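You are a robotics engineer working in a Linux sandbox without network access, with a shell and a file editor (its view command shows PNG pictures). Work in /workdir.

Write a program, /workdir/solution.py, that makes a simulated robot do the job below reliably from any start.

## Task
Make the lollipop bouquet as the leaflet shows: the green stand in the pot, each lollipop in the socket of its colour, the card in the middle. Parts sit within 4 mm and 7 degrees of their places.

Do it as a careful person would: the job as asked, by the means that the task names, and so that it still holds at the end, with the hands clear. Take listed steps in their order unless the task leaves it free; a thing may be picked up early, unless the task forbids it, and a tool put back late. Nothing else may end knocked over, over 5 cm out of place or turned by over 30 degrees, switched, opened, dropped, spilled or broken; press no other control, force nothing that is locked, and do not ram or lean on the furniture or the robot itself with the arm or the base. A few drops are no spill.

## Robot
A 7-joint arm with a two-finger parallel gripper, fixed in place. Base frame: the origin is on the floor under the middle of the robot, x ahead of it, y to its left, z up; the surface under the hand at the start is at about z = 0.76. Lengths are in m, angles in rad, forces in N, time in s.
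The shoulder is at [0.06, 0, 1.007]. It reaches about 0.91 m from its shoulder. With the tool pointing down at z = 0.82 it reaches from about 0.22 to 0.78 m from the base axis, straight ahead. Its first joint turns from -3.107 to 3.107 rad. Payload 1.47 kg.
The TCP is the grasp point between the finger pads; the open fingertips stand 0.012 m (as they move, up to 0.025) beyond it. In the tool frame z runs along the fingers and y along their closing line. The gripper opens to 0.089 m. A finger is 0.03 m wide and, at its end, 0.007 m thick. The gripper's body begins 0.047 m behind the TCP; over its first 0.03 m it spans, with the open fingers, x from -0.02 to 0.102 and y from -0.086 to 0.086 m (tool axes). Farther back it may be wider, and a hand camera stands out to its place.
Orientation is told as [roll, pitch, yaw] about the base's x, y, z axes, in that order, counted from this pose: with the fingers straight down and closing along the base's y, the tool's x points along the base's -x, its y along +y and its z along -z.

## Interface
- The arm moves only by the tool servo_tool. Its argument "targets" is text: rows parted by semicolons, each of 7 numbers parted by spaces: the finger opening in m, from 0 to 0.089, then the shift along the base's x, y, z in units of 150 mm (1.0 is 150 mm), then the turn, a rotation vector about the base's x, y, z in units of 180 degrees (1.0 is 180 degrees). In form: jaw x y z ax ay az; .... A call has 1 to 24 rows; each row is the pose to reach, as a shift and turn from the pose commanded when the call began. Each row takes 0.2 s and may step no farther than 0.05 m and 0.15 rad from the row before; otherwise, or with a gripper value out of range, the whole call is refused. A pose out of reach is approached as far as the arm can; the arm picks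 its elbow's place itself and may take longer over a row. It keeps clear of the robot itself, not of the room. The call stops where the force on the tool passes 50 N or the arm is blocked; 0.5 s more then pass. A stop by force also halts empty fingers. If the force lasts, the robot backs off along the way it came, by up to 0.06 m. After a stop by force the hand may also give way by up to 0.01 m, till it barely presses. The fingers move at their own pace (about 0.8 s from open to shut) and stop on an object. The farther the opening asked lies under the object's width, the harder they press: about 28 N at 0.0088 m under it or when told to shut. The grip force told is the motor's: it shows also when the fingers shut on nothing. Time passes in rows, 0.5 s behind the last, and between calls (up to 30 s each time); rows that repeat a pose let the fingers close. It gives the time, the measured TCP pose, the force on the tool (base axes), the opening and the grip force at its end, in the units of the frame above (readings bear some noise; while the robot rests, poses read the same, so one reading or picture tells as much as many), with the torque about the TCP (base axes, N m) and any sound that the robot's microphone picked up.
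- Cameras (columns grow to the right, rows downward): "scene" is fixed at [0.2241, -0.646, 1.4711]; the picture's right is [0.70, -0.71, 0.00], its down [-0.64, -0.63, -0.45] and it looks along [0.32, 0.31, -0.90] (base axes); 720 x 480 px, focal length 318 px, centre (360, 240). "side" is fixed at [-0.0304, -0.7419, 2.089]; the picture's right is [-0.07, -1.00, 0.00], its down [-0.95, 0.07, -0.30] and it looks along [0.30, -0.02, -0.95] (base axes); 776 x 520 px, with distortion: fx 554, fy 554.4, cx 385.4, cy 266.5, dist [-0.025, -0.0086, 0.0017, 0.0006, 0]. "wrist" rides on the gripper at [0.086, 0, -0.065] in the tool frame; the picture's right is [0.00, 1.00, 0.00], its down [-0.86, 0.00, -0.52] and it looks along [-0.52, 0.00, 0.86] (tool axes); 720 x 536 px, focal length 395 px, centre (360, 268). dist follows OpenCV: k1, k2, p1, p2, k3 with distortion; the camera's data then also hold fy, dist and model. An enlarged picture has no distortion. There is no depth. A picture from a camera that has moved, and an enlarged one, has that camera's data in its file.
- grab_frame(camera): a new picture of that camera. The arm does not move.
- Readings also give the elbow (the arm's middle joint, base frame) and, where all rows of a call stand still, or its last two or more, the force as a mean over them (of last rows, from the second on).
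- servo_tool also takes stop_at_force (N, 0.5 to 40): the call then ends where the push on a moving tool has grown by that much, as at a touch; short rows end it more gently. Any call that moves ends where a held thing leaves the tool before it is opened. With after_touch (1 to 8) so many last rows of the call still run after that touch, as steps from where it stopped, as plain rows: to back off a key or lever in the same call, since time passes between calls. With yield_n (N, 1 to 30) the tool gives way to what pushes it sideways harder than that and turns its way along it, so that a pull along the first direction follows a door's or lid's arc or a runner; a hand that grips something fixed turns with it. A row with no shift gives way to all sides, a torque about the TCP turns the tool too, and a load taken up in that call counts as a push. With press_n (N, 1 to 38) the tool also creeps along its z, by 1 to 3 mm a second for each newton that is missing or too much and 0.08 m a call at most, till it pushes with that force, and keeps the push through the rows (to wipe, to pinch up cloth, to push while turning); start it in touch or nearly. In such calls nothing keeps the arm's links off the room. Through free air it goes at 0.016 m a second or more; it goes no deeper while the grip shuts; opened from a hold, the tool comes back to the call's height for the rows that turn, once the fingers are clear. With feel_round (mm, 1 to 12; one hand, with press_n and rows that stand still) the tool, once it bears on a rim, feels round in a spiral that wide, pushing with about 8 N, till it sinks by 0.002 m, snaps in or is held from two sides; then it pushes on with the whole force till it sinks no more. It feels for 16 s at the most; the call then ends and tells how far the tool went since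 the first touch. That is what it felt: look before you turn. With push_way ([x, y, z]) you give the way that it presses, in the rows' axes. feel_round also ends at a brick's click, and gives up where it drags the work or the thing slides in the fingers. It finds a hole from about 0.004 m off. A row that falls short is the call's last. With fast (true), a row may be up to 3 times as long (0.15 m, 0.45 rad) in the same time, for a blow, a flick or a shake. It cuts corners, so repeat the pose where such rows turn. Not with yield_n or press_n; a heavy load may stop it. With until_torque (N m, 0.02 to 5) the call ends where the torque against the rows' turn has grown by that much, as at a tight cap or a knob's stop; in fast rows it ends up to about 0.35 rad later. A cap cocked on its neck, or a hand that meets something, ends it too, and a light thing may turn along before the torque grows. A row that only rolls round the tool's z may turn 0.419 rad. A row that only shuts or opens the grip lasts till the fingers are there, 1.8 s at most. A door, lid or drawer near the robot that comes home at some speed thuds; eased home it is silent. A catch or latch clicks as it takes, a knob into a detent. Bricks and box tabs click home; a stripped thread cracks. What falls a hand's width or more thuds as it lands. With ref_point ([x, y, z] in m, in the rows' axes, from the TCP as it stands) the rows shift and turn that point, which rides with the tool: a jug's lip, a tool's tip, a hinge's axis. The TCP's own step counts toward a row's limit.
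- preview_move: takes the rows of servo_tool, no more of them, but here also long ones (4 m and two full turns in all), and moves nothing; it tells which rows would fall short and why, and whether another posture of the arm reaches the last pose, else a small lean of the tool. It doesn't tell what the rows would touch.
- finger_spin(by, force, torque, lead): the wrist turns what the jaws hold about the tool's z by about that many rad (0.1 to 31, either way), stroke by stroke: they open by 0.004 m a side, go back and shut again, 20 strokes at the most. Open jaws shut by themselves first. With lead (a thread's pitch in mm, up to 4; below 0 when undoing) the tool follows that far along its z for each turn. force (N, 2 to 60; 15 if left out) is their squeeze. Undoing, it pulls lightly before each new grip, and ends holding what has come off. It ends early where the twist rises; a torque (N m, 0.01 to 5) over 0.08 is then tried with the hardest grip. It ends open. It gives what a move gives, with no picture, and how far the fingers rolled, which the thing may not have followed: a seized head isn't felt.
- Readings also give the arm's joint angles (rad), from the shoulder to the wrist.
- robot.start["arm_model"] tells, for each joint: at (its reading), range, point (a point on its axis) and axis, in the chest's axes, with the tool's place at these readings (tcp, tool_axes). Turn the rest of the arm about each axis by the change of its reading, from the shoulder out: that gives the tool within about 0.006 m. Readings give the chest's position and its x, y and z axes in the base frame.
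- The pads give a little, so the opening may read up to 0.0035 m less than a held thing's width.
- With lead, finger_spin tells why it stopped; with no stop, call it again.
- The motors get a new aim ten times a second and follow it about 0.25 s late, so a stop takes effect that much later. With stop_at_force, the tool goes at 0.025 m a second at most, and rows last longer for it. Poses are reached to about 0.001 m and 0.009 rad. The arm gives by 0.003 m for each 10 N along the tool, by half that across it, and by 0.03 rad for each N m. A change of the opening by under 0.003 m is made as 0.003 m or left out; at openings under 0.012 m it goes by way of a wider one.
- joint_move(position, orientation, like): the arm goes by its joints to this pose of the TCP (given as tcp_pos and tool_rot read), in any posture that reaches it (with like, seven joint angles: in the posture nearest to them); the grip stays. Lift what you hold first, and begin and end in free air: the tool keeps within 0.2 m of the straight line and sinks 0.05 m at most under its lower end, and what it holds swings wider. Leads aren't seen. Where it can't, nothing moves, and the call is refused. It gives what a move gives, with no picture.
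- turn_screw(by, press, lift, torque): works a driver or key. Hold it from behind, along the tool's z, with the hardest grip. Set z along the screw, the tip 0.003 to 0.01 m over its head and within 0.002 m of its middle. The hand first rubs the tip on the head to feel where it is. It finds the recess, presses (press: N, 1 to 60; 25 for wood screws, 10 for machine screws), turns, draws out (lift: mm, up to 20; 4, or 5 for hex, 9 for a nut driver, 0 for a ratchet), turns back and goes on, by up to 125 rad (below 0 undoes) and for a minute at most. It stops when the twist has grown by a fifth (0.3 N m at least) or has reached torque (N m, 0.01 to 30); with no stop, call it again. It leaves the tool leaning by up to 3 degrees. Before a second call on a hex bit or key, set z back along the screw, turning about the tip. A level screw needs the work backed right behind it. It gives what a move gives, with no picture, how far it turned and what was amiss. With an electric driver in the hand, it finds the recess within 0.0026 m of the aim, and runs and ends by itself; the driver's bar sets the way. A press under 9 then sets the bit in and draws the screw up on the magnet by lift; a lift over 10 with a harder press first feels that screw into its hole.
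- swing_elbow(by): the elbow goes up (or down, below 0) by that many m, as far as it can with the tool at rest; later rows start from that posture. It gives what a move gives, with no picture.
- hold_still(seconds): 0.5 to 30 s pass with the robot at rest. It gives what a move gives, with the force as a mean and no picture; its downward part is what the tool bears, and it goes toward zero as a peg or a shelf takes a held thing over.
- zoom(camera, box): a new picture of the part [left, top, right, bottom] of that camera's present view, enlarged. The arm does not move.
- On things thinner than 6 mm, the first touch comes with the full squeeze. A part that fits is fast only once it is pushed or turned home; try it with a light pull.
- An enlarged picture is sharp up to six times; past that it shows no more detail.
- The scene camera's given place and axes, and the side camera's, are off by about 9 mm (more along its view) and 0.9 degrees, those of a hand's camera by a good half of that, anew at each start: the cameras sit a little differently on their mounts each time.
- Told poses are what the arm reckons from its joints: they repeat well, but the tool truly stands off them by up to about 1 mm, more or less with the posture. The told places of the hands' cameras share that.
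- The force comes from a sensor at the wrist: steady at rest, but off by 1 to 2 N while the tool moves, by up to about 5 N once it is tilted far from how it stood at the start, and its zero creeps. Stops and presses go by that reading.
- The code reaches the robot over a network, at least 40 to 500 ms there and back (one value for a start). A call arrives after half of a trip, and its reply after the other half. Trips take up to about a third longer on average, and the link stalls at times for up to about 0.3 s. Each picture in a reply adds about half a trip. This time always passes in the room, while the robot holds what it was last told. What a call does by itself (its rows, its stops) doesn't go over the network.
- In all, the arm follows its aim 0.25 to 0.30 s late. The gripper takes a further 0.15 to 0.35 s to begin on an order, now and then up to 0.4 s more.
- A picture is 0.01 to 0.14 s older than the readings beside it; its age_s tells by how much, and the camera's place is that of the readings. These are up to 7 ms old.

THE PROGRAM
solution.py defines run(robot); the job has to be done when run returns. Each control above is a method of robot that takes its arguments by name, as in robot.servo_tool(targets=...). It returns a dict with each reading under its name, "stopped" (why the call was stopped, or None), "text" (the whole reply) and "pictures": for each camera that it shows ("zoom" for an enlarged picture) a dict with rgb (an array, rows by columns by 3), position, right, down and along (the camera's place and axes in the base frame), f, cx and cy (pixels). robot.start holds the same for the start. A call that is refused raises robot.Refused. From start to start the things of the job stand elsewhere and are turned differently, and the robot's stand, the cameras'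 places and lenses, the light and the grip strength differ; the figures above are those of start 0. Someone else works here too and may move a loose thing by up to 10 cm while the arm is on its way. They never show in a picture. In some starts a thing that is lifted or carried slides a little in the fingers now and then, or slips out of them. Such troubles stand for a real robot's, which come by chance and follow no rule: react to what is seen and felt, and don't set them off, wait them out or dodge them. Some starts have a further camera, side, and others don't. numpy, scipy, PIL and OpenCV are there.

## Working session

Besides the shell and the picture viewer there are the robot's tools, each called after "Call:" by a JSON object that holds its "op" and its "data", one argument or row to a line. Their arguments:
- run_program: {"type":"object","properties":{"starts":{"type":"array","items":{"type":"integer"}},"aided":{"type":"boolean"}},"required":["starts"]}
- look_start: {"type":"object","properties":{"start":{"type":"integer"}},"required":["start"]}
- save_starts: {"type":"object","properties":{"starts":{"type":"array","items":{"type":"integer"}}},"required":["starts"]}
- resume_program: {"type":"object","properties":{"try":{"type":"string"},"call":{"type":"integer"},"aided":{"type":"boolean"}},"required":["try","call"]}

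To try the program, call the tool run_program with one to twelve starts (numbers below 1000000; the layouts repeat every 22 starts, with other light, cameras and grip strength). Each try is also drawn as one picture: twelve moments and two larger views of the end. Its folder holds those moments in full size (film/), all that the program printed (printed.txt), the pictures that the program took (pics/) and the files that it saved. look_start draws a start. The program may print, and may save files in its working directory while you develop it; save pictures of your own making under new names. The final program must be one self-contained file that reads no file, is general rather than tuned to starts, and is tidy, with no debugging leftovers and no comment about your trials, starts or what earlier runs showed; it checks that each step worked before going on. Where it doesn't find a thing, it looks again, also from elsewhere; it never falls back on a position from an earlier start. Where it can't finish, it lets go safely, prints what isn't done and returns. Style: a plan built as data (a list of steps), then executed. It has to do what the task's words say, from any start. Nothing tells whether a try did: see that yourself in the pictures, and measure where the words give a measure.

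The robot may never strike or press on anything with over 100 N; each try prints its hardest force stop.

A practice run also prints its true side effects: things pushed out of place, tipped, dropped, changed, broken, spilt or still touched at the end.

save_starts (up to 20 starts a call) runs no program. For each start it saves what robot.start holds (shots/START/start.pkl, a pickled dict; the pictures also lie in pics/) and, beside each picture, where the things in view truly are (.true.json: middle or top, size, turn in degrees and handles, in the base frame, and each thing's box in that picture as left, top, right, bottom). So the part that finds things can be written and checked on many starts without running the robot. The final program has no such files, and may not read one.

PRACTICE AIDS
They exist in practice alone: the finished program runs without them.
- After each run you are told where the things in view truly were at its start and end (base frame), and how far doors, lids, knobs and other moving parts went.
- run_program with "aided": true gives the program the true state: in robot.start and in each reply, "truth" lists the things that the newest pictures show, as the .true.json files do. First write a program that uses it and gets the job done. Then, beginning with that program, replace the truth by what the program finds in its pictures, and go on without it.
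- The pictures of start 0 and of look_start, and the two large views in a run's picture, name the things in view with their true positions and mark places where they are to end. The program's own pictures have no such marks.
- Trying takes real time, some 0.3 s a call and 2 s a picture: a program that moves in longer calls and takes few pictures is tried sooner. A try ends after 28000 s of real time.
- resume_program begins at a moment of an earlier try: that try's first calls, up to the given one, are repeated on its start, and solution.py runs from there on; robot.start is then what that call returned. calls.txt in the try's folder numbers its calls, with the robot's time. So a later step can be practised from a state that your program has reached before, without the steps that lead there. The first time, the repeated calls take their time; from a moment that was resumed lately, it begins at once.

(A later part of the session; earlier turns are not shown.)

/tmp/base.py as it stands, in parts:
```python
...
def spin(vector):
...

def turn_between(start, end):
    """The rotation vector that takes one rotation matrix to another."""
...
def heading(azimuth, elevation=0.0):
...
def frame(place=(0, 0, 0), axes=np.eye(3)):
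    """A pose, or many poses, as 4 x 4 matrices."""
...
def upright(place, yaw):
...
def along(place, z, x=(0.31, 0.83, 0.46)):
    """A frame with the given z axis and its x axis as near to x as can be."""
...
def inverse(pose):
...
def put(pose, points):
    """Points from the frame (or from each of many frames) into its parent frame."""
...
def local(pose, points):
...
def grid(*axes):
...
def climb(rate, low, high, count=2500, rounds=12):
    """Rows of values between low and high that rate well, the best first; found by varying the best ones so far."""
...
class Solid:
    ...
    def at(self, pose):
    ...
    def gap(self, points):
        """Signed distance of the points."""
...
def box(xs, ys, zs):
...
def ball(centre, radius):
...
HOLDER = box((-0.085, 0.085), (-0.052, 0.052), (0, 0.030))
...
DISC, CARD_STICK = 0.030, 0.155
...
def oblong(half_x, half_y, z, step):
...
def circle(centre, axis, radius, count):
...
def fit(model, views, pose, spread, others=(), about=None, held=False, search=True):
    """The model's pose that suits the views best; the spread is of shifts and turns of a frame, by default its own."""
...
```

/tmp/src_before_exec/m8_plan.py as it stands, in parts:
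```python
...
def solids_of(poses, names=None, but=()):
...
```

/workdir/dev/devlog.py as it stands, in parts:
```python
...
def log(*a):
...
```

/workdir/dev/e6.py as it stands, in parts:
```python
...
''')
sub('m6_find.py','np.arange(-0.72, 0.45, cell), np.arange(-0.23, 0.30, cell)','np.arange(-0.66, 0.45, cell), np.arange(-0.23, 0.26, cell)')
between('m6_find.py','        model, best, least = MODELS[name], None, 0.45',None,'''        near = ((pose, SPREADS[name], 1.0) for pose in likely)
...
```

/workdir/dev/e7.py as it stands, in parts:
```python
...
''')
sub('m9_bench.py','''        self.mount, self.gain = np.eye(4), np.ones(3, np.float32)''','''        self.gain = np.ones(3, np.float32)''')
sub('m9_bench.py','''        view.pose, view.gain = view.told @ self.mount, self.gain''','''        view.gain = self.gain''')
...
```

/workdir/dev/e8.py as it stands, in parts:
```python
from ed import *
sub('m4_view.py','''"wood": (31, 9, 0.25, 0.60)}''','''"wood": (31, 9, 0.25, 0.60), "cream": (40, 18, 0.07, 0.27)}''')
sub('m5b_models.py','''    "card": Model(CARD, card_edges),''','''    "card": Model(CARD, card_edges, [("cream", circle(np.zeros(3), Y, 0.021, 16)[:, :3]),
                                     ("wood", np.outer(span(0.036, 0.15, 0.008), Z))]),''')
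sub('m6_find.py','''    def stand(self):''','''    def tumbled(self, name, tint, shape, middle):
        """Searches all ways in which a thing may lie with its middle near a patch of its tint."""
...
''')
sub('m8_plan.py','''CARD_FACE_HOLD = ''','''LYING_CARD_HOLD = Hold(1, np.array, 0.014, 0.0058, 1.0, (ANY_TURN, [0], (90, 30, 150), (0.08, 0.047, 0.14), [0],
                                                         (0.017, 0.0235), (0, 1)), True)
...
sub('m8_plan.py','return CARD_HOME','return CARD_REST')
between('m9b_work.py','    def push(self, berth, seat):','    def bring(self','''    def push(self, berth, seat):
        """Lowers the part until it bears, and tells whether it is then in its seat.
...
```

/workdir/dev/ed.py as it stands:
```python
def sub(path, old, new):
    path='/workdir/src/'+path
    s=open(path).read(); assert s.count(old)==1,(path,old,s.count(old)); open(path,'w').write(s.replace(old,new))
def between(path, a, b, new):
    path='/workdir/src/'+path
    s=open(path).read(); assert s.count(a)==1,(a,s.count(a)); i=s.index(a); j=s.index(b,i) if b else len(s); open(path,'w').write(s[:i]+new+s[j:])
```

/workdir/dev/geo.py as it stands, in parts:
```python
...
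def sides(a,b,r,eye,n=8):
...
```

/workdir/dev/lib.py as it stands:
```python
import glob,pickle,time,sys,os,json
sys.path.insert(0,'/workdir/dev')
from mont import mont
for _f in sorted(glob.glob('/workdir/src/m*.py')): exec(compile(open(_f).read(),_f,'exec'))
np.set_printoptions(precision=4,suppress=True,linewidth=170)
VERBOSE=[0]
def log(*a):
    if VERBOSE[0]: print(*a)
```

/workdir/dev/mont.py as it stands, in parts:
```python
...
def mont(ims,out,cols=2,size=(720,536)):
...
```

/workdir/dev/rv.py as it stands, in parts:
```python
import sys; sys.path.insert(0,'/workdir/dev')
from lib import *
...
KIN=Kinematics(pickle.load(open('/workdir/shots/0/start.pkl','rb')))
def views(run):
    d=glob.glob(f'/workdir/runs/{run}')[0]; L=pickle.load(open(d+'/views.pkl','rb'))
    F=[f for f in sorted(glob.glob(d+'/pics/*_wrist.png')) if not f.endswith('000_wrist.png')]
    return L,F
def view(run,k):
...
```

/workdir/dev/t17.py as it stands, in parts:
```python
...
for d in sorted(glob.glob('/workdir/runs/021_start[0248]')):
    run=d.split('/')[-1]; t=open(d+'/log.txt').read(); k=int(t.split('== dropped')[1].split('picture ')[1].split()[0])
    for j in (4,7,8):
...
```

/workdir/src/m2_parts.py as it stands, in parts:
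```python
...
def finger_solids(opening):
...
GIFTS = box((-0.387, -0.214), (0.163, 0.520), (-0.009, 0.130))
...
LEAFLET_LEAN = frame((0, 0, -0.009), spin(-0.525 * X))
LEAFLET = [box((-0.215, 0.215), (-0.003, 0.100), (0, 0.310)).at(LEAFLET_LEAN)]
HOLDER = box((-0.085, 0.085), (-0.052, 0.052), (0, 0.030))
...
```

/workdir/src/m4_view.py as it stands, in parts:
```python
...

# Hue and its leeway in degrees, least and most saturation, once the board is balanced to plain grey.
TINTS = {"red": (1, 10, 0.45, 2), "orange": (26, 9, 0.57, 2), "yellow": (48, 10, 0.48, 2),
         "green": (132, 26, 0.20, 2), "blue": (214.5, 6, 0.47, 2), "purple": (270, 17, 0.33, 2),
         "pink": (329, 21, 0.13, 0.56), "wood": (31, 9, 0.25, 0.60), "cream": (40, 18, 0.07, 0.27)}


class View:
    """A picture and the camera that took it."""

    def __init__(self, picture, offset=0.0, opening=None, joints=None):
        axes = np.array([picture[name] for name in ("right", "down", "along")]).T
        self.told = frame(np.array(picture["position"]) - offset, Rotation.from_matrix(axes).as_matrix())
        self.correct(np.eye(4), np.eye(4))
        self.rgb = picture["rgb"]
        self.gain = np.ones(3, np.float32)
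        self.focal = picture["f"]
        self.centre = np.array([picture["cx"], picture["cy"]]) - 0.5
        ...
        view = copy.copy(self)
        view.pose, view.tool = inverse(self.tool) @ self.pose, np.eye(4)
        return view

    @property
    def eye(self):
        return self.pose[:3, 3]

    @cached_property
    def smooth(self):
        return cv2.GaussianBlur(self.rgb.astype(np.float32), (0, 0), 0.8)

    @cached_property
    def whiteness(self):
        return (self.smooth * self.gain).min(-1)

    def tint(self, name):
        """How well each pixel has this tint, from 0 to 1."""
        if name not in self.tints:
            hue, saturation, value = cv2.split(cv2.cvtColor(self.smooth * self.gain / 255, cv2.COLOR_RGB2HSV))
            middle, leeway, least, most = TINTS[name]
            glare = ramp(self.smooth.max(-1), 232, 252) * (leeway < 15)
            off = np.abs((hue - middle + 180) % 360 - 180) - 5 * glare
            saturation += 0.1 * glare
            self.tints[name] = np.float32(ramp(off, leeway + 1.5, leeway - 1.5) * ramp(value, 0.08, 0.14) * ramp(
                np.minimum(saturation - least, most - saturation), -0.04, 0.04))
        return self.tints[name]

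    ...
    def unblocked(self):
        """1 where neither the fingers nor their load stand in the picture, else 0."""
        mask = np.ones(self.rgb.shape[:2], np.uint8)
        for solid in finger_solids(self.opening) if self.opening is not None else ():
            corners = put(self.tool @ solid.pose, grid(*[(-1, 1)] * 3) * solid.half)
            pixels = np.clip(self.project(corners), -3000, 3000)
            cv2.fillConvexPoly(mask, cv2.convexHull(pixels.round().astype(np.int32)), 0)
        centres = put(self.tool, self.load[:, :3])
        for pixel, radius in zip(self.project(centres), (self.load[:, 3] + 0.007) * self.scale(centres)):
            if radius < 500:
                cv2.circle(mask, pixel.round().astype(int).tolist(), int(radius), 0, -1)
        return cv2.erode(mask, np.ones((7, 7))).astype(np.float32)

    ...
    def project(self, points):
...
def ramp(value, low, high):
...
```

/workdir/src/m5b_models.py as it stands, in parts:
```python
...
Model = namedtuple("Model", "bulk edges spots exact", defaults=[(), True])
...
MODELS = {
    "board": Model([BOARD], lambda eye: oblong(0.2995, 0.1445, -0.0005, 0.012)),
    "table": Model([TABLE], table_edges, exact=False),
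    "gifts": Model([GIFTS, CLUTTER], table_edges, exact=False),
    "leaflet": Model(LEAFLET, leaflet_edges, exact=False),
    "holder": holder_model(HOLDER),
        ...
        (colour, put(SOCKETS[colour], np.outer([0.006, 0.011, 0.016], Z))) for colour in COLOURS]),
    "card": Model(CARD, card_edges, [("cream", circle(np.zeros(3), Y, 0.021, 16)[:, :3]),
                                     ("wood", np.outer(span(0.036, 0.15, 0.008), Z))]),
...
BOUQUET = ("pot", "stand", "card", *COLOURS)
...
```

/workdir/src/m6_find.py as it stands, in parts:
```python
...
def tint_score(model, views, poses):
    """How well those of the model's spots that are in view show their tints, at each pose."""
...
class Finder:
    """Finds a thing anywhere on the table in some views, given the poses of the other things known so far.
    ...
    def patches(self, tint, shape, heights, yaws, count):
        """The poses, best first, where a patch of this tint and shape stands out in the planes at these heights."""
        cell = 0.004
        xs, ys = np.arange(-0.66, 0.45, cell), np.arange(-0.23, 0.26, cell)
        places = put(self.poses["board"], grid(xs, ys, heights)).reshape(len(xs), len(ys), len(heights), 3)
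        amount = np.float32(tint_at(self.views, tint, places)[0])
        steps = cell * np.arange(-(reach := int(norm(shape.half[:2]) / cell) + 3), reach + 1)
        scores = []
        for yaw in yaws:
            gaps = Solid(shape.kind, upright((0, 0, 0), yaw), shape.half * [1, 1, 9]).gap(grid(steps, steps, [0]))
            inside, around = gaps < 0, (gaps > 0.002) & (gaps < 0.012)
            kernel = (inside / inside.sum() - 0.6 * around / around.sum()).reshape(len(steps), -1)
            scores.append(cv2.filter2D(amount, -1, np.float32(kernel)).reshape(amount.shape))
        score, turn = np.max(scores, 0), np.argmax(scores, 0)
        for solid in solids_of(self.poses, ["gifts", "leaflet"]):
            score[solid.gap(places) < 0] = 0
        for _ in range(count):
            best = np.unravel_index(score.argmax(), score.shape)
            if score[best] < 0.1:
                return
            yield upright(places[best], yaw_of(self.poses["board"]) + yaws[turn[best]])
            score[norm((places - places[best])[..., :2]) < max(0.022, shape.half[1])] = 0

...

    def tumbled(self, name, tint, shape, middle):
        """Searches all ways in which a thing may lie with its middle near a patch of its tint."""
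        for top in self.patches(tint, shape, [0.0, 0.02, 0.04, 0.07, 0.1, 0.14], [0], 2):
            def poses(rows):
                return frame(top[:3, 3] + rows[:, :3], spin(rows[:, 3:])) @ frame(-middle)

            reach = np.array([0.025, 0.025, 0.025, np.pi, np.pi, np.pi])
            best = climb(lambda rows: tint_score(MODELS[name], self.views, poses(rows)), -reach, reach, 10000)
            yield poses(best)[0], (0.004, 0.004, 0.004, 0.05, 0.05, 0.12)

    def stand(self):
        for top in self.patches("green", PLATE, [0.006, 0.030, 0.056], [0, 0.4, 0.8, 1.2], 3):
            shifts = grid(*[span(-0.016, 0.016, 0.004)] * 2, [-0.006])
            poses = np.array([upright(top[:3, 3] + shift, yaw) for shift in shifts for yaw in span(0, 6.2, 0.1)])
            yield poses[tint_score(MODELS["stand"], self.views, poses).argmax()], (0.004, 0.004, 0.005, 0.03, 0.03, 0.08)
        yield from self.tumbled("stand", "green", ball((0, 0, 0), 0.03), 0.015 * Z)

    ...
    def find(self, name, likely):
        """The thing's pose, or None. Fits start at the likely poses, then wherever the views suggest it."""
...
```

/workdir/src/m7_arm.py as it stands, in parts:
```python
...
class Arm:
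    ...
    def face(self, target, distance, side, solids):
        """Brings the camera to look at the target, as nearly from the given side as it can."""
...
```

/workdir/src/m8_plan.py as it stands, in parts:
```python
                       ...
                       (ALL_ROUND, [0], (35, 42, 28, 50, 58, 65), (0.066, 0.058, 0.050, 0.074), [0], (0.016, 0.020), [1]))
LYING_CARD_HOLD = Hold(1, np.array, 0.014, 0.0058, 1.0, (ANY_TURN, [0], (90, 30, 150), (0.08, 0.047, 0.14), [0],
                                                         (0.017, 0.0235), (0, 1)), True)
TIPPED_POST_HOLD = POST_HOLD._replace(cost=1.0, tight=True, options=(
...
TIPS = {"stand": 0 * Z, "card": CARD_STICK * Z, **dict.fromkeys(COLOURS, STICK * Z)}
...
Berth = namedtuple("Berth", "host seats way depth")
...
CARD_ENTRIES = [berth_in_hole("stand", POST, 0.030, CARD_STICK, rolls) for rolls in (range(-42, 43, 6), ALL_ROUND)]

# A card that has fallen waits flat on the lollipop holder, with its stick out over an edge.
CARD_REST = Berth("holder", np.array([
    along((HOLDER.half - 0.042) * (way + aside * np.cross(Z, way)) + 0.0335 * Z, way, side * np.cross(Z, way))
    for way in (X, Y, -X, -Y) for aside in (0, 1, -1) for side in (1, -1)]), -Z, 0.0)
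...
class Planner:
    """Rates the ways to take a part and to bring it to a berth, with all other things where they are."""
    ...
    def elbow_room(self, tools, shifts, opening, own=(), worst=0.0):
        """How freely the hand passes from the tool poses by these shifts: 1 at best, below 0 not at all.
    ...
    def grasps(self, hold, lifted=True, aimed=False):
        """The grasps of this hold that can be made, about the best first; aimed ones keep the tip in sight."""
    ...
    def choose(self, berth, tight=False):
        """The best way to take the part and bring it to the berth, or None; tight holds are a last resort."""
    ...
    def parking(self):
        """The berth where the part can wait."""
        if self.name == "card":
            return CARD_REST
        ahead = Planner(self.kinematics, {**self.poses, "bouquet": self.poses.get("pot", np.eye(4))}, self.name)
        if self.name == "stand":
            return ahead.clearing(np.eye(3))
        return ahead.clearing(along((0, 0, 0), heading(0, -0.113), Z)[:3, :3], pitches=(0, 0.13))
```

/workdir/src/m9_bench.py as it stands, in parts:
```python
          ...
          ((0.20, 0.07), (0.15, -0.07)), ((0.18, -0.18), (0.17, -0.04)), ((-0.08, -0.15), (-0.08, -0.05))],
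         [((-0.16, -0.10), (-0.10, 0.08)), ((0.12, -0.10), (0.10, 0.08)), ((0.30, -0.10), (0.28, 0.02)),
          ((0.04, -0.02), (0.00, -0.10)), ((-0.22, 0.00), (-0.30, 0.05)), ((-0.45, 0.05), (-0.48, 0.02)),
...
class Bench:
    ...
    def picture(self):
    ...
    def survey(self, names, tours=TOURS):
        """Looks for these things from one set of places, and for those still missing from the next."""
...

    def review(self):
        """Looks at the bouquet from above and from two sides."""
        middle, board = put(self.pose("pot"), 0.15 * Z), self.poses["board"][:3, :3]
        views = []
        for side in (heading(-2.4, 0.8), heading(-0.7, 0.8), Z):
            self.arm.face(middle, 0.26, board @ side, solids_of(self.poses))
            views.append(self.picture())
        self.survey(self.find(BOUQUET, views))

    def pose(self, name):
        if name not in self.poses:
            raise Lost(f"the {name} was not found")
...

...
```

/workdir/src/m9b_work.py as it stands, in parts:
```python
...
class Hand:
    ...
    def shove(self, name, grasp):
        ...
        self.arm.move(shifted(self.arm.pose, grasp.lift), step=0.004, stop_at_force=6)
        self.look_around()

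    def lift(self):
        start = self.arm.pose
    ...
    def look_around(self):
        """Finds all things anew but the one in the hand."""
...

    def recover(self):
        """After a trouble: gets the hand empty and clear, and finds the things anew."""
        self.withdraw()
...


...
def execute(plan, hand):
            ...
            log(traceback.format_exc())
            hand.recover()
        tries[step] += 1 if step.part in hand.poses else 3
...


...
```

View /workdir/pics/a.png

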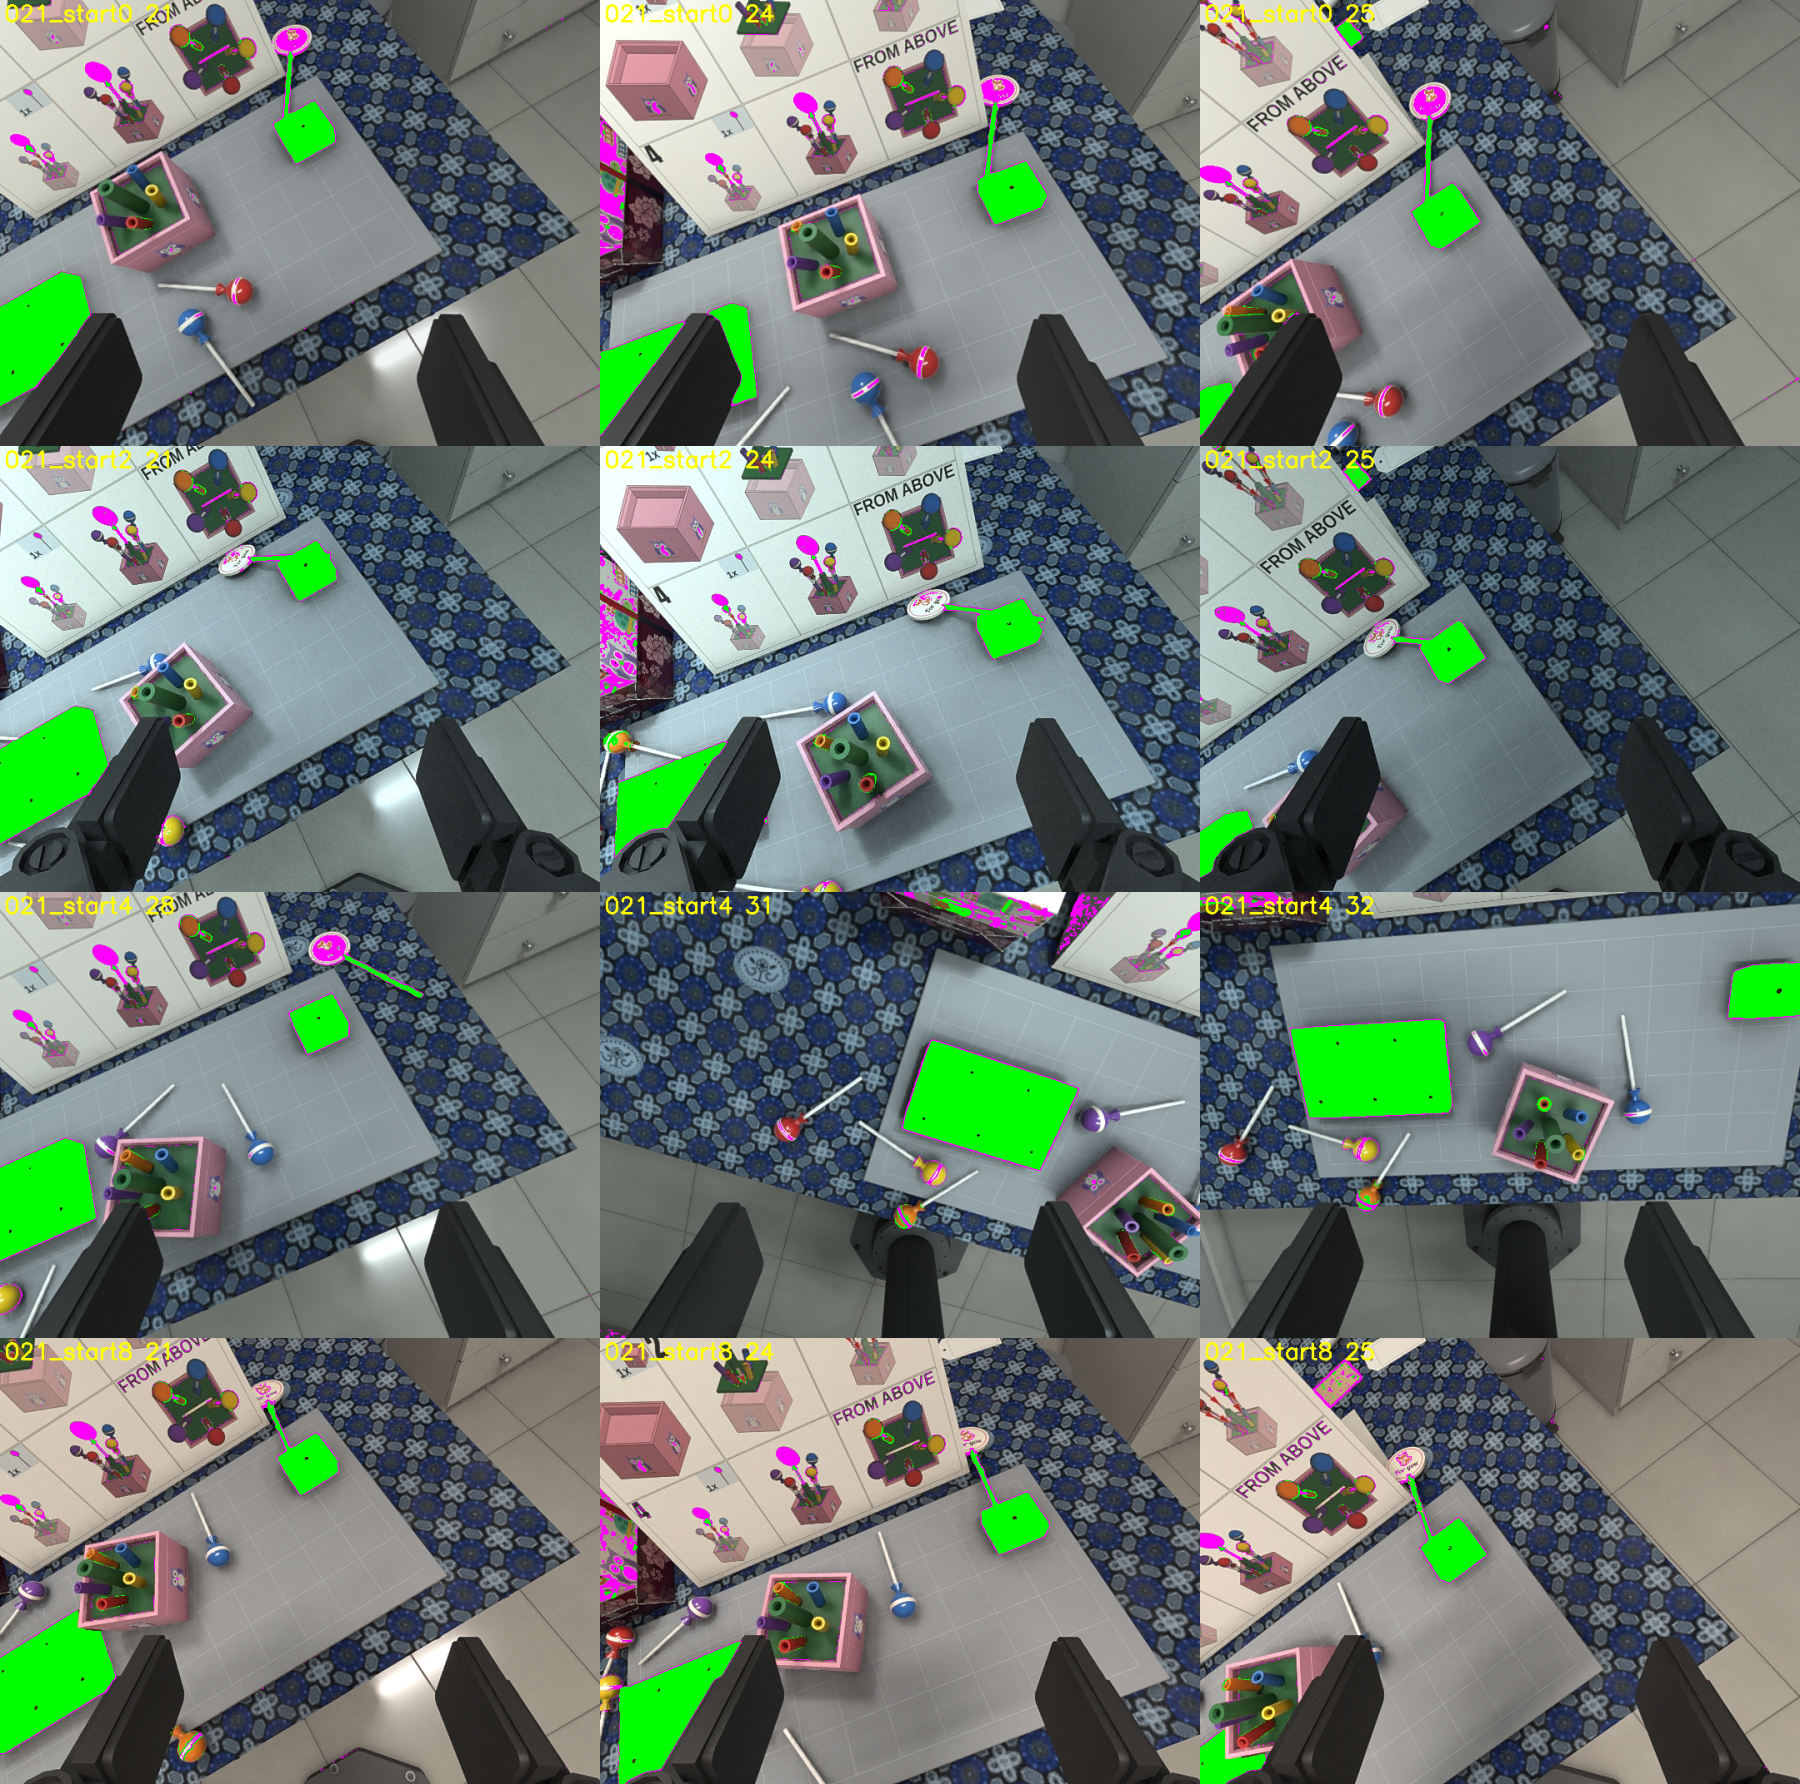

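```bash
cd /workdir && cat > dev/e9.py <<'E'
from ed import *
sub('m4_view.py',''', "cream": (40, 18, 0.07, 0.27)}''','''}''')
sub('m4_view.py','''        if name not in self.tints:
''','''        if name == "white":
            return ramp(self.whiteness, 150, 185)
        if name not in self.tints:
''')
sub('m5b_models.py','''("cream", circle(np.zeros(3), Y, 0.021, 16)[:, :3])''','''("white", circle(np.zeros(3), Y, DISC - 0.002, 16)[:, :3])''')
sub('m6_find.py','"cream"','"white"')
sub('m6_find.py','np.arange(-0.23, 0.26, cell)','np.arange(-0.23, 0.30, cell)')
sub('m6_find.py','[0.0, 0.02, 0.04, 0.07, 0.1, 0.14], [0], 2)','[0.0, 0.02, 0.04, 0.07, 0.1, 0.14], [0], 3)')
sub('m9_bench.py','((0.30, -0.10), (0.28, 0.02))','((0.30, -0.08), (0.30, 0.08))')
E
cd dev && python3 e9.py; cd ..; cat > dev/t18.py <<'E'
import sys; sys.path.insert(0,'/workdir/dev')
from rv import *
name=sys.argv[2]
for d in sorted(glob.glob('/workdir/runs/'+sys.argv[1])):
    run=d.split('/')[-1]; t=open(d+'/log.txt').read(); k=int(t.split('== dropped')[1].split('picture ')[1].split()[0])
    two=t.split('== dropped')[1].split('found '+name+' ')[1].startswith('None')
    for ks in [range(k,k+6)]+[range(k+6,k+13)]*two:
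        V=[view(run,j) for j in ks]; P={n:p for n,p in V[0].poses.items() if n!=name}
        F=Finder(V,P); t0=time.time()
        G=list(F.tumbled('card','white',ball((0,0,0),DISC),0*Z) if name=='card' else F.tumbled("stand", "green", ball((0, 0, 0), 0.03), 0.015 * Z))
        for g,s in G:
            f=fit(MODELS[name],V,g,s,F.others)
            print('    ',(local(P['board'],g[:3,3])*1e3).round(),tint_score(MODELS[name],V,g).round(2),round(f.support,2),f.marks,(local(g,f.pose[:3,3])*1e3).round(),np.degrees(turn_between(np.eye(3),(inverse(g)@f.pose)[:3,:3])).round())
        p=F.find(name,[])
        print(run,ks,None if p is None else (put(p,0.0625*Z if name=='card' else .032*Z)*1e3).round(),round(time.time()-t0,1))
E
python3 dev/t18.py '021*' card
```

```text
     [-137.  217.  134.] 1.0 0.2 58 [-1.  8. -4.] [  1.  -0. -11.]
     [ 98. 250. 137.] 1.0 0.33 45 [ 4.  1. -7.] [1. 0. 2.]
     [-140.  253.   94.] 1.0 0.66 16 [ 0.  6. -1.] [ 2. -0. -3.]
021_start0 range(17, 23) None 6.6
     [-183.  225.   92.] 1.0 0.03 36 [ 2. -1.  2.] [-0. -0.  2.]
     [-199.  195.  115.] 1.0 0.1 47 [ 3. -0. -3.] [-0. -0.  2.]
     [-164.  217.   65.] 0.93 0.26 50 [ 1.  9. -6.] [2. 0. 5.]
021_start1 range(17, 23) None 6.8
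     [-128.  231.  133.] 1.0 0.05 32 [ 0. -2.  0.] [-0. -0.  3.]
     [-18. 276. 143.] 1.0 0.18 18 [-2. -6.  0.] [-1.  0. -8.]
     [248. 295.  20.] 1.0 0.0 1 [-0.  0. -0.] [0. 0. 0.]
021_start2 range(17, 23) None 6.6
     [308. 181.   1.] 0.94 0.87 221 [-3.  5. -2.] [ 0. -1.  5.]
     [-136.  226.  119.] 1.0 0.14 63 [-6.  5. -2.] [-1.  0. -6.]
     [300. 166.  16.] 0.89 0.65 223 [-1. -0.  0.] [ 1.  2. 10.]
021_start4 range(24, 30) [ 322. -856.  766.] 6.3
     [-130.  227.   65.] 1.0 0.17 48 [-0.  8. -1.] [ 2. -0. -8.]
     [111. 214.  64.] 0.67 0.35 35 [  4.  -4. -10.] [-0. -0. -7.]
     [ 10. 222. 134.] 1.0 0.15 86 [-1. -4. -4.] [-0. -0. 13.]
021_start7 range(39, 45) [ 166. -778.  867.] 2.5
     [-169.  216.   65.] 0.84 0.23 65 [ 3. -8. -6.] [-1.  0. -6.]
     [-240.  249.   67.] 1.0 0.0 1 [0. 0. 0.] [-0. -0. -0.]
     [ 74. 235. 152.] 1.0 0.24 63 [ 3. -1. -5.] [  1.  -0. -11.]
021_start8 range(17, 23) None 7.2
```

```bash
cd /workdir && cat > dev/e10.py <<'E'
from ed import *
sub('m6_find.py','''            score[solid.gap(places) < 0] = 0''','''            score[solid.gap(places) < np.maximum(np.subtract(heights, 0.03), 0)] = 0''')
E
cd dev && python3 e10.py; cd ..; python3 dev/t18.py '021*' card
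```

```text
     [242. 314.  23.] 0.99 0.0 1 [ 0. -0. -0.] [-0.  0. -0.]
     [121. 212.  65.] 0.74 0.11 92 [-2. -7.  3.] [ 1.  0. 13.]
     [-230.  311.   17.] 1.0 0.0 1 [ 0. -0. -0.] [-0.  0.  0.]
021_start0 range(17, 23) None 7.4
     [ 73. 204.  65.] 0.62 0.18 118 [ 5. -0. -2.] [-1.  0. -2.]
     [-115.  310.   25.] 1.0 0.0 1 [-0.  0.  0.] [-0.  0.  0.]
     [217. 302.  43.] 1.0 0.0 1 [-0. -0.  0.] [-0. -0.  0.]
021_start1 range(17, 23) None 7.0
     [248. 295.  20.] 1.0 0.0 1 [-0.  0. -0.] [0. 0. 0.]
     [-138.  212.   45.] 0.73 0.19 125 [-3.  9. -2.] [  1.  -0. -12.]
     [-203.  298.   35.] 1.0 0.0 1 [0. 0. 0.] [-0.  0. -0.]
021_start2 range(17, 23) None 6.5
     [308. 181.   1.] 0.94 0.87 221 [-3.  5. -2.] [ 0. -1.  5.]
     [300. 166.  16.] 0.89 0.65 223 [-1. -0.  0.] [ 1.  2. 10.]
     [239. 327.   4.] 1.0 0.0 1 [ 0. -0. -0.] [ 0.  0. -0.]
021_start4 range(24, 30) [ 322. -856.  766.] 5.7
     [111. 214.  64.] 0.67 0.35 35 [  4.  -4. -10.] [-0. -0. -7.]
     [-132.  217.   45.] 0.89 0.09 131 [  4.   8. -10.] [1. 0. 5.]
     [-12. 217.  45.] 0.7 0.36 59 [ 4. -2. -0.] [ 4.  2. -0.]
021_start7 range(39, 45) [ 166. -778.  867.] 2.3
     [-160.  212.   44.] 0.73 0.18 94 [ 4. 10. -5.] [ 1.  0. 14.]
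     [-223.  303.   18.] 1.0 0.0 1 [0. 0. 0.] [-0. -0. -0.]
     [221. 193.  45.] 0.83 0.4 68 [ 1.  8. -6.] [5. 0. 8.]
021_start8 range(17, 23) None 6.5
```

```bash
cd /workdir && cat > dev/e11.py <<'E'
from ed import *
sub('m6_find.py','''            score[solid.gap(places) < np.maximum(np.subtract(heights, 0.03), 0)] = 0''','''            score[solid.gap(places) < 0] = 0''')
between('m4_view.py','    @cached_property\n    def unblocked','        centres = put(','''    def blank(self, mask, boxes):
        for solid in boxes:
            pixels = np.clip(self.project(put(solid.pose, grid(*[(-1, 1)] * 3) * solid.half)), -3000, 3000)
            cv2.fillConvexPoly(mask, cv2.convexHull(pixels.round().astype(np.int32)), 0)
        return mask

    def without(self, boxes):
        """The same view with these boxes blanked out."""
        view = copy.copy(self)
        view.unblocked = self.blank(self.unblocked.copy(), boxes)
        return view

    @cached_property
    def unblocked(self):
        """1 where neither the fingers nor their load stand in the picture, else 0."""
        fingers = finger_solids(self.opening) if self.opening is not None else ()
        mask = self.blank(np.ones(self.rgb.shape[:2], np.uint8), [solid.at(self.tool) for solid in fingers])
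''')
between('m6_find.py','    def tumbled(','    def stand(self)','''    def tumbled(self, name, tint, middle):
        """Searches all ways in which a thing may lie with its middle near a patch of its tint."""
        backdrop = [LEAFLET.at(self.poses["leaflet"]), GIFTS.at(self.poses["gifts"])]
        plain = Finder([view.without(backdrop) for view in self.views], self.poses)
        for top in plain.patches(tint, ball((0, 0, 0), 0.03), [0.0, 0.02, 0.04, 0.07, 0.1, 0.14], [0], 4):
            def poses(rows):
                return frame(top[:3, 3] + rows[:, :3], spin(rows[:, 3:])) @ frame(-middle)

            reach = np.array([0.025, 0.025, 0.025, np.pi, np.pi, np.pi])
            best = climb(lambda rows: tint_score(MODELS[name], self.views, poses(rows)), -reach, reach, 10000)
            for turn in (0, 0.3, -0.3):
                yield poses(best)[0] @ upright((0, 0, 0), turn), (0.004, 0.004, 0.004, 0.05, 0.05, 0.12)

''')
sub('m6_find.py','''"green", ball((0, 0, 0), 0.03), 0.015 * Z)''','''"green", 0.015 * Z)''')
sub('m6_find.py','''"white", ball((0, 0, 0), DISC), 0 * Z)''','''"white", 0 * Z)''')
sub('m2_parts.py','LEAFLET = [box((-0.215, 0.215), (-0.003, 0.100), (0, 0.310)).at(LEAFLET_LEAN)]','LEAFLET = box((-0.215, 0.215), (-0.003, 0.100), (0, 0.310)).at(LEAFLET_LEAN)')
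sub('m5b_models.py','Model(LEAFLET,','Model([LEAFLET],')
E
cd dev && python3 e11.py; cd ..; sed -i "s/'white',ball((0,0,0),DISC),0\*Z/'white',0*Z/; s/\"green\", ball((0, 0, 0), 0.03), /\"green\", /; s/for g,s in G:/for g,s in G[::3]:/" dev/t18.py; python3 dev/t18.py '021*' card
```

```text
     [306. 243. -17.] 0.88 0.63 128 [-0. -0. -1.] [4. 0. 5.]
     [258. 186.  64.] 0.92 0.64 56 [ 0.  5. -0.] [ 0. -0. -0.]
     [251. 161.  90.] 0.9 0.7 62 [ 0.  6. -4.] [1. 0. 1.]
     [-242.  139.  156.] 0.7 0.24 105 [ 3. -3. -2.] [ 1. -0. -4.]
021_start0 range(17, 23) [ 339. -856.  760.] 8.8
     [170. 133.   6.] 0.86 0.62 366 [-2.  2. -1.] [ 1.  0. -4.]
     [-231.  136.  161.] 0.95 0.28 98 [-1. -2.  0.] [ 3. -0. -5.]
     [-254.   85.  165.] 0.71 0.23 194 [-4. -6. -2.] [-0.  1. -1.]
     [-188.   99.    9.] 0.75 0.11 239 [-1.  1. -5.] [ 3.  1. -2.]
021_start1 range(17, 23) [ 292. -784.  792.] 10.3
     [-242.  136.  161.] 0.77 0.27 119 [-0. -4. -1.] [-3.  1. -6.]
     [166. 149.  -0.] 0.87 0.61 429 [ 2. -1.  3.] [-1. -2. -0.]
     [-208.   92.   16.] 0.79 0.18 262 [-2.  2. -5.] [ 2. -2.  5.]
     [-194.   95.   14.] 0.76 0.21 311 [ 9.  4. -1.] [ 1. -4.  4.]
021_start2 range(17, 23) [ 324. -745.  796.] 10.0
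     [308. 181.   1.] 0.94 0.87 221 [-3.  5. -2.] [ 0. -1.  5.]
     [300. 166.  16.] 0.89 0.65 223 [-1. -0.  0.] [ 1.  2. 10.]
     [292. 119.  59.] 0.82 0.58 107 [-3.  1.  3.] [ 4. -2. -1.]
     [290. 139.  51.] 0.77 0.65 105 [-1. -5.  1.] [ -2.  -1. -16.]
021_start4 range(24, 30) [ 322. -856.  766.] 6.6
     [269. 224.  65.] 1.0 0.55 32 [-0. -2. -1.] [-2. -0.  5.]
     [249. 182.  92.] 1.0 0.47 57 [-0. -5.  0.] [-6.  0.  0.]
     [248. 159. 122.] 1.0 0.39 38 [-3.  8.  4.] [1. 0. 7.]
     [278. 268.  45.] 1.0 0.82 5 [-2.  4. -1.] [-0. -0.  7.]
021_start7 range(39, 45) [ 166. -778.  867.] 3.0
     [233. 230.  25.] 0.82 0.0 1 [ 0.  0. -0.] [-0.  0.  0.]
     [241. 176.  36.] 0.82 0.53 194 [ 2.  2. -0.] [ 1. -1.  5.]
     [ -47. -184.  164.] 0.42 0.15 137 [ 3. -7. -0.] [ 1. -1. -4.]
     [ 184. -228.    2.] 0.26 0.09 198 [-4. -3. -6.] [4. 0. 3.]
021_start8 range(17, 23) [ 283. -740.  828.] 9.5
```

```bash
cd /workdir && cat > dev/e12.py <<'E'
from ed import *
between('m9_bench.py','    def review(self):','    def pose(self','''    def examine(self, names, middle):
        """Finds these things anew from near their middle: from above and from two sides."""
        views = []
        for side in (heading(-2.4, 0.8), heading(-0.7, 0.8), Z):
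            self.arm.face(middle, 0.26, self.poses["board"][:3, :3] @ side, solids_of(self.poses))
            views.append(self.picture())
        self.survey(self.find(names, views))

    def review(self):
        self.examine(BOUQUET, put(self.pose("pot"), 0.15 * Z))

''')
sub('m9b_work.py','''    def recover(self):
        """After a trouble: gets the hand empty and clear, and finds the things anew."""''','''    def recover(self, name):
        """After a trouble with a part: gets the hand empty and clear, and finds the things anew."""''')
sub('m9b_work.py','''            self.look_around()
        except Trouble as trouble:''','''            self.look_around()
            self.bench.examine([name], put(self.bench.pose(name), TIPS[name] / 2))
        except Trouble as trouble:''')
sub('m9b_work.py','hand.recover()','hand.recover(step.part)')
sub('m8_plan.py','''(0.08, 0.047, 0.14), [0],
                                                         (0.017, 0.0235), (0, 1)), True)''','''(0.08, 0.047, 0.148),
                                                         (0, -0.0135, 0.0135), (0.017, 0.0235), (0, 1)), True)''')
E
cd dev && python3 e12.py; cd ..; cat > dev/t19.py <<'E'
import sys; sys.path.insert(0,'/workdir/dev')
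from rv import *
def show(P,tag):
    pl=Planner(KIN,P,'card'); t=time.time()
    d=pl.choose(CARD_ENTRIES[0]) or pl.choose(CARD_ENTRIES[1]); how='entry'
    if not d: d=pl.choose(CARD_REST,True); how='rest'
    if not d: print(tag,None,len(list(pl.grasps(LYING_CARD_HOLD))),round(time.time()-t,1)); return
    h=inverse(d.grasp.tool)@P['card']; s=-(h[:3,3]-[0,0,.022])@h[:3,2]
    print(tag,how,'room',round(d.grasp.room,2),'stick in tool',h[:3,2].round(2),'at',(put(h,s*Z)*1e3).round(1),round(s*1e3),'tool z',d.grasp.tool[:3,2].round(2),round(time.time()-t,1))
for run in ('021_start4','021_start0','021_start2','021_start8'):
    L,F=views(run); P=dict(L[-1]['poses']); P['bouquet']=P['pot']
    if 'card' not in P:
        t=open(glob.glob('/workdir/runs/'+run)[0]+'/log.txt').read(); k=int(t.split('== dropped')[1].split('picture ')[1].split()[0])
        V=[view(run,j) for j in (k+3,k+4,k+7,k+8)]; P['card']=Finder(V,P).find('card',[])
    print((put(P['card'],[0*Z,0.0625*Z,.155*Z])*1e3).round().tolist())
    show(P,run)
E
python3 dev/t19.py
```

```text
[[381.0, -875.0, 764.0], [321.0, -856.0, 766.0], [233.0, -828.0, 768.0]]
021_start4 None 0 12.6
[[356.0, -919.0, 756.0], [338.0, -860.0, 766.0], [312.0, -772.0, 781.0]]
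021_start0 None 50 15.2Traceback (most recent call last):
  File "/workdir/dev/t19.py", line 15, in <module>
    print((put(P['card'],[0*Z,0.0625*Z,.155*Z])*1e3).round().tolist())
           ~~~^^^^^^^^^^^^^^^^^^^^^^^^^^^^^^^^^
  File "/workdir/src/m1_geom.py", line 78, in put
    if pose.ndim == 2:
       ^^^^^^^^^
AttributeError: 'NoneType' object has no attribute 'ndim'
```

```bash
cd /workdir && cat > dev/t20.py <<'E'
import sys; sys.path.insert(0,'/workdir/dev')
from rv import *
run='021_start0'
L,F=views(run); P=dict(L[-1]['poses']); k=17
V=[view(run,j) for j in (k+3,k+4,k+7,k+8)]; P['card']=Finder(V,P).find('card',[])
pl=Planner(KIN,P,'card'); G=list(pl.grasps(LYING_CARD_HOLD))
for g in G[:50:12]:
    h=inverse(g.tool)@P['card']; print(round(g.room,2),round(g.merit,2),h[:3,2].round(2),h[:3,1].round(2),(h[:3,3]*1e3).round(),g.tool[:3,2].round(2))
g=G[0]; goals=P['holder']@CARD_REST.seats; tools=goals@inverse(P['card'])@g.tool
print(tools[:,2,2].round(2)); print(pl.elbow_room(tools,[0],0.0058,worst=-9).round(2)); print(pl.reach(tools,[0])[1].round(2))
run='021_start2'; VERBOSE[0]=1
L,F=views(run); P=dict(L[-1]['poses'])
V=[view(run,j) for j in (k+3,k+4,k+7,k+8)]; Fi=Finder(V,P)
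for g,s in Fi.tumbled('card','white',0*Z):
    f=fit(MODELS['card'],V,g,s,Fi.others); print((local(P['board'],g[:3,3])*1e3).round(),tint_score(MODELS['card'],V,g).round(2),round(f.support,2),f.marks)
E
python3 dev/t20.py
```

```text
0.33 -2.24 [ 0.76 -0.   -0.66] [-0.63 -0.26 -0.73] [-98.   0. 117.] [-0.11 -0.59 -0.8 ]
0.26 -2.31 [ 0.73  0.   -0.69] [-0.66 -0.28 -0.7 ] [-95.   0. 124.] [-0.1  -0.62 -0.78]
0.35 -2.38 [ 0.75 -0.   -0.66] [-0.64 -0.21 -0.74] [-100.    0.  119.] [-0.07 -0.57 -0.82]
0.32 -2.45 [ 0.75 -0.   -0.66] [-0.65 -0.18 -0.74] [-99.   0. 120.] [-0.05 -0.57 -0.82]
0.22 -2.62 [ 0.71  0.   -0.7 ] [-0.7  -0.13 -0.71] [-93.  -0. 127.] [ 0.01 -0.6  -0.8 ]
[-0.73  0.73 -0.73  0.73 -0.73  0.73 -0.73  0.73 -0.73  0.73 -0.73  0.73 -0.73  0.73 -0.73  0.73 -0.73  0.73 -0.73  0.73 -0.73  0.73 -0.73  0.73]
[-0.99 -3.81 -1.72 -3.81 -0.41 -3.81 -3.75 -3.81 -4.66 -4.03 -4.63 -3.81  1.   -3.81  1.   -3.81  1.   -3.81  1.   -2.59  1.   -2.59  1.   -2.59]
[ 1.   -4.1   1.   -4.1   1.   -4.1  -4.1  -4.1  -4.1  -4.1  -4.1  -4.1  -4.1  -4.1  -4.1  -4.1  -4.1  -4.1   0.52 -4.78  0.53 -4.8   0.6  -4.71]
[-174.   75.   46.] 0.95 0.22 148
[-174.   75.   46.] 0.94 0.16 150
[-174.   75.   46.] 0.93 0.15 150
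[-205.   92.   15.] 0.96 0.07 91
[-205.   92.   15.] 0.95 0.25 83
[-205.   92.   15.] 0.95 0.11 97
[-211.   94.   13.] 0.97 0.16 99
[-211.   94.   13.] 0.96 0.23 70
[-211.   94.   13.] 0.94 0.15 106
[-136.   56.   75.] 0.94 0.21 137
[-136.   56.   75.] 0.8 0.2 138
[-136.   56.   75.] 0.88 0.16 145
```

```bash
cd /workdir && cat > dev/e13.py <<'E'
from ed import *
between('m4_view.py','# Hue and its leeway','\n\nclass View','''# Hue and its leeway in degrees, least and most saturation and least brightness, with the board balanced to plain grey.
Tint = namedtuple("Tint", "hue leeway least most darkest", defaults=[2.0, 0.11])
TINTS = {"red": Tint(1, 10, 0.45), "orange": Tint(26, 9, 0.57), "yellow": Tint(48, 10, 0.48),
         "green": Tint(132, 26, 0.20), "blue": Tint(214.5, 6, 0.47), "purple": Tint(270, 17, 0.33),
         "pink": Tint(329, 21, 0.13, 0.56), "wood": Tint(31, 9, 0.25, 0.60), "white": Tint(0, 200, -1, 0.2, 0.69)}
''')
sub('m4_view.py','''        if name == "white":
            return ramp(self.whiteness, 150, 185)
''','')
sub('m4_view.py','middle, leeway, least, most = TINTS[name]','middle, leeway, least, most, darkest = TINTS[name]')
between('m4_view.py','            self.tints[name] = np.float32(','        return self.tints[name]','''            self.tints[name] = np.float32(ramp(leeway - off, -1.5, 1.5) * ramp(value - darkest, -0.03, 0.03)
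                                          * ramp(np.minimum(saturation - least, most - saturation), -0.04, 0.04))
''')
between('m8_plan.py','# A card that has fallen','\n\n# -----','''
def card_rest():
    """The berth where a card can wait: flat on the lollipop holder, with its stick out over an edge."""
    seats = [along(mark[:3] - 0.042 * way, way, side * np.cross(Z, way))
             for mark in oblong(*HOLDER.half[:2], 0.0335, 0.034) for side in (1, -1)
             for way in (spin(turn * Z) @ np.cross(mark[3:], Z) for turn in (0, 0.45, -0.45, 0.9, -0.9))]
    return Berth("holder", np.array([seat for seat in seats if HOLDER.gap(seat[:3, 3] - 0.018 * Z) < -0.014]), -Z, 0.0)
''')
sub('m8_plan.py','return CARD_REST','return card_rest()')
E
cd dev && python3 e13.py; cd ..; sed -i 's/CARD_REST/card_rest()/' dev/t19.py dev/t20.py; python3 dev/t19.py;  python3 dev/t18.py '021*' card | grep start
```

```text
[[381.0, -875.0, 764.0], [321.0, -856.0, 766.0], [233.0, -828.0, 768.0]]
021_start4 None 0 12.4
[[348.0, -899.0, 766.0], [332.0, -839.0, 771.0], [307.0, -751.0, 779.0]]
021_start0 rest room 0.04 stick in tool [ 0.85  0.   -0.53] at [ 1.9  0.  25.1] 125 tool z [ 0.1  -0.45 -0.89] 7.0
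021_start0 range(17, 23) [ 335. -852.  770.] 8.0
021_start1 range(17, 23) [ 292. -784.  792.] 10.7
021_start2 range(17, 23) [ 324. -745.  796.] 9.8
021_start4 range(24, 30) [ 322. -856.  766.] 6.4
021_start7 range(39, 45) [ 166. -778.  867.] 3.0
021_start8 range(17, 23) None 10.5Traceback (most recent call last):
  File "/workdir/dev/t19.py", line 15, in <module>
    print((put(P['card'],[0*Z,0.0625*Z,.155*Z])*1e3).round().tolist())
           ~~~^^^^^^^^^^^^^^^^^^^^^^^^^^^^^^^^^
  File "/workdir/src/m1_geom.py", line 78, in put
    if pose.ndim == 2:
       ^^^^^^^^^
AttributeError: 'NoneType' object has no attribute 'ndim'
```

```bash
cd /workdir && rm -f pics/a.png; cat > dev/t21.py <<'E'
import sys; sys.path.insert(0,'/workdir/dev')
from rv import *
run='021_start2'; k=17
L,F=views(run); P=dict(L[-1]['poses'])
ims=[]
for js in ((3,4,7,8),range(6,13)):
  V=[view(run,k+j) for j in js]; Fi=Finder(V,P)
  for g,s in list(Fi.tumbled('card','white',0*Z))[::3]:
    f=fit(MODELS['card'],V,g,s,Fi.others); print((local(P['board'],g[:3,3])*1e3).round(),tint_score(MODELS['card'],V,g).round(2),round(f.support,2),f.marks)
for j in (3,4,6,7,8,9):
    v=view(run,k+j).without([LEAFLET.at(P["leaflet"]), GIFTS.at(P["gifts"])]); im=v.rgb.copy(); im[v.tint('white')>.5]=(255,0,255); im[v.unblocked<.5]//=3; ims.append(im)
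mont(ims,'/workdir/pics/a.png',3,(600,446))
E
python3 dev/t21.py
```

```text
[-158.   67.   56.] 0.99 0.14 225
[-139.   56.   75.] 1.0 0.19 125
[-204.   92.   17.] 1.0 0.11 115
[-219.  100.    8.] 0.99 0.12 89
[-208.   94.   16.] 0.91 0.12 310
[-186.  108.   -3.] 0.89 0.18 207
[-187.  108.   -1.] 0.9 0.18 222
[167. 145.   3.] 0.93 0.73 392
```

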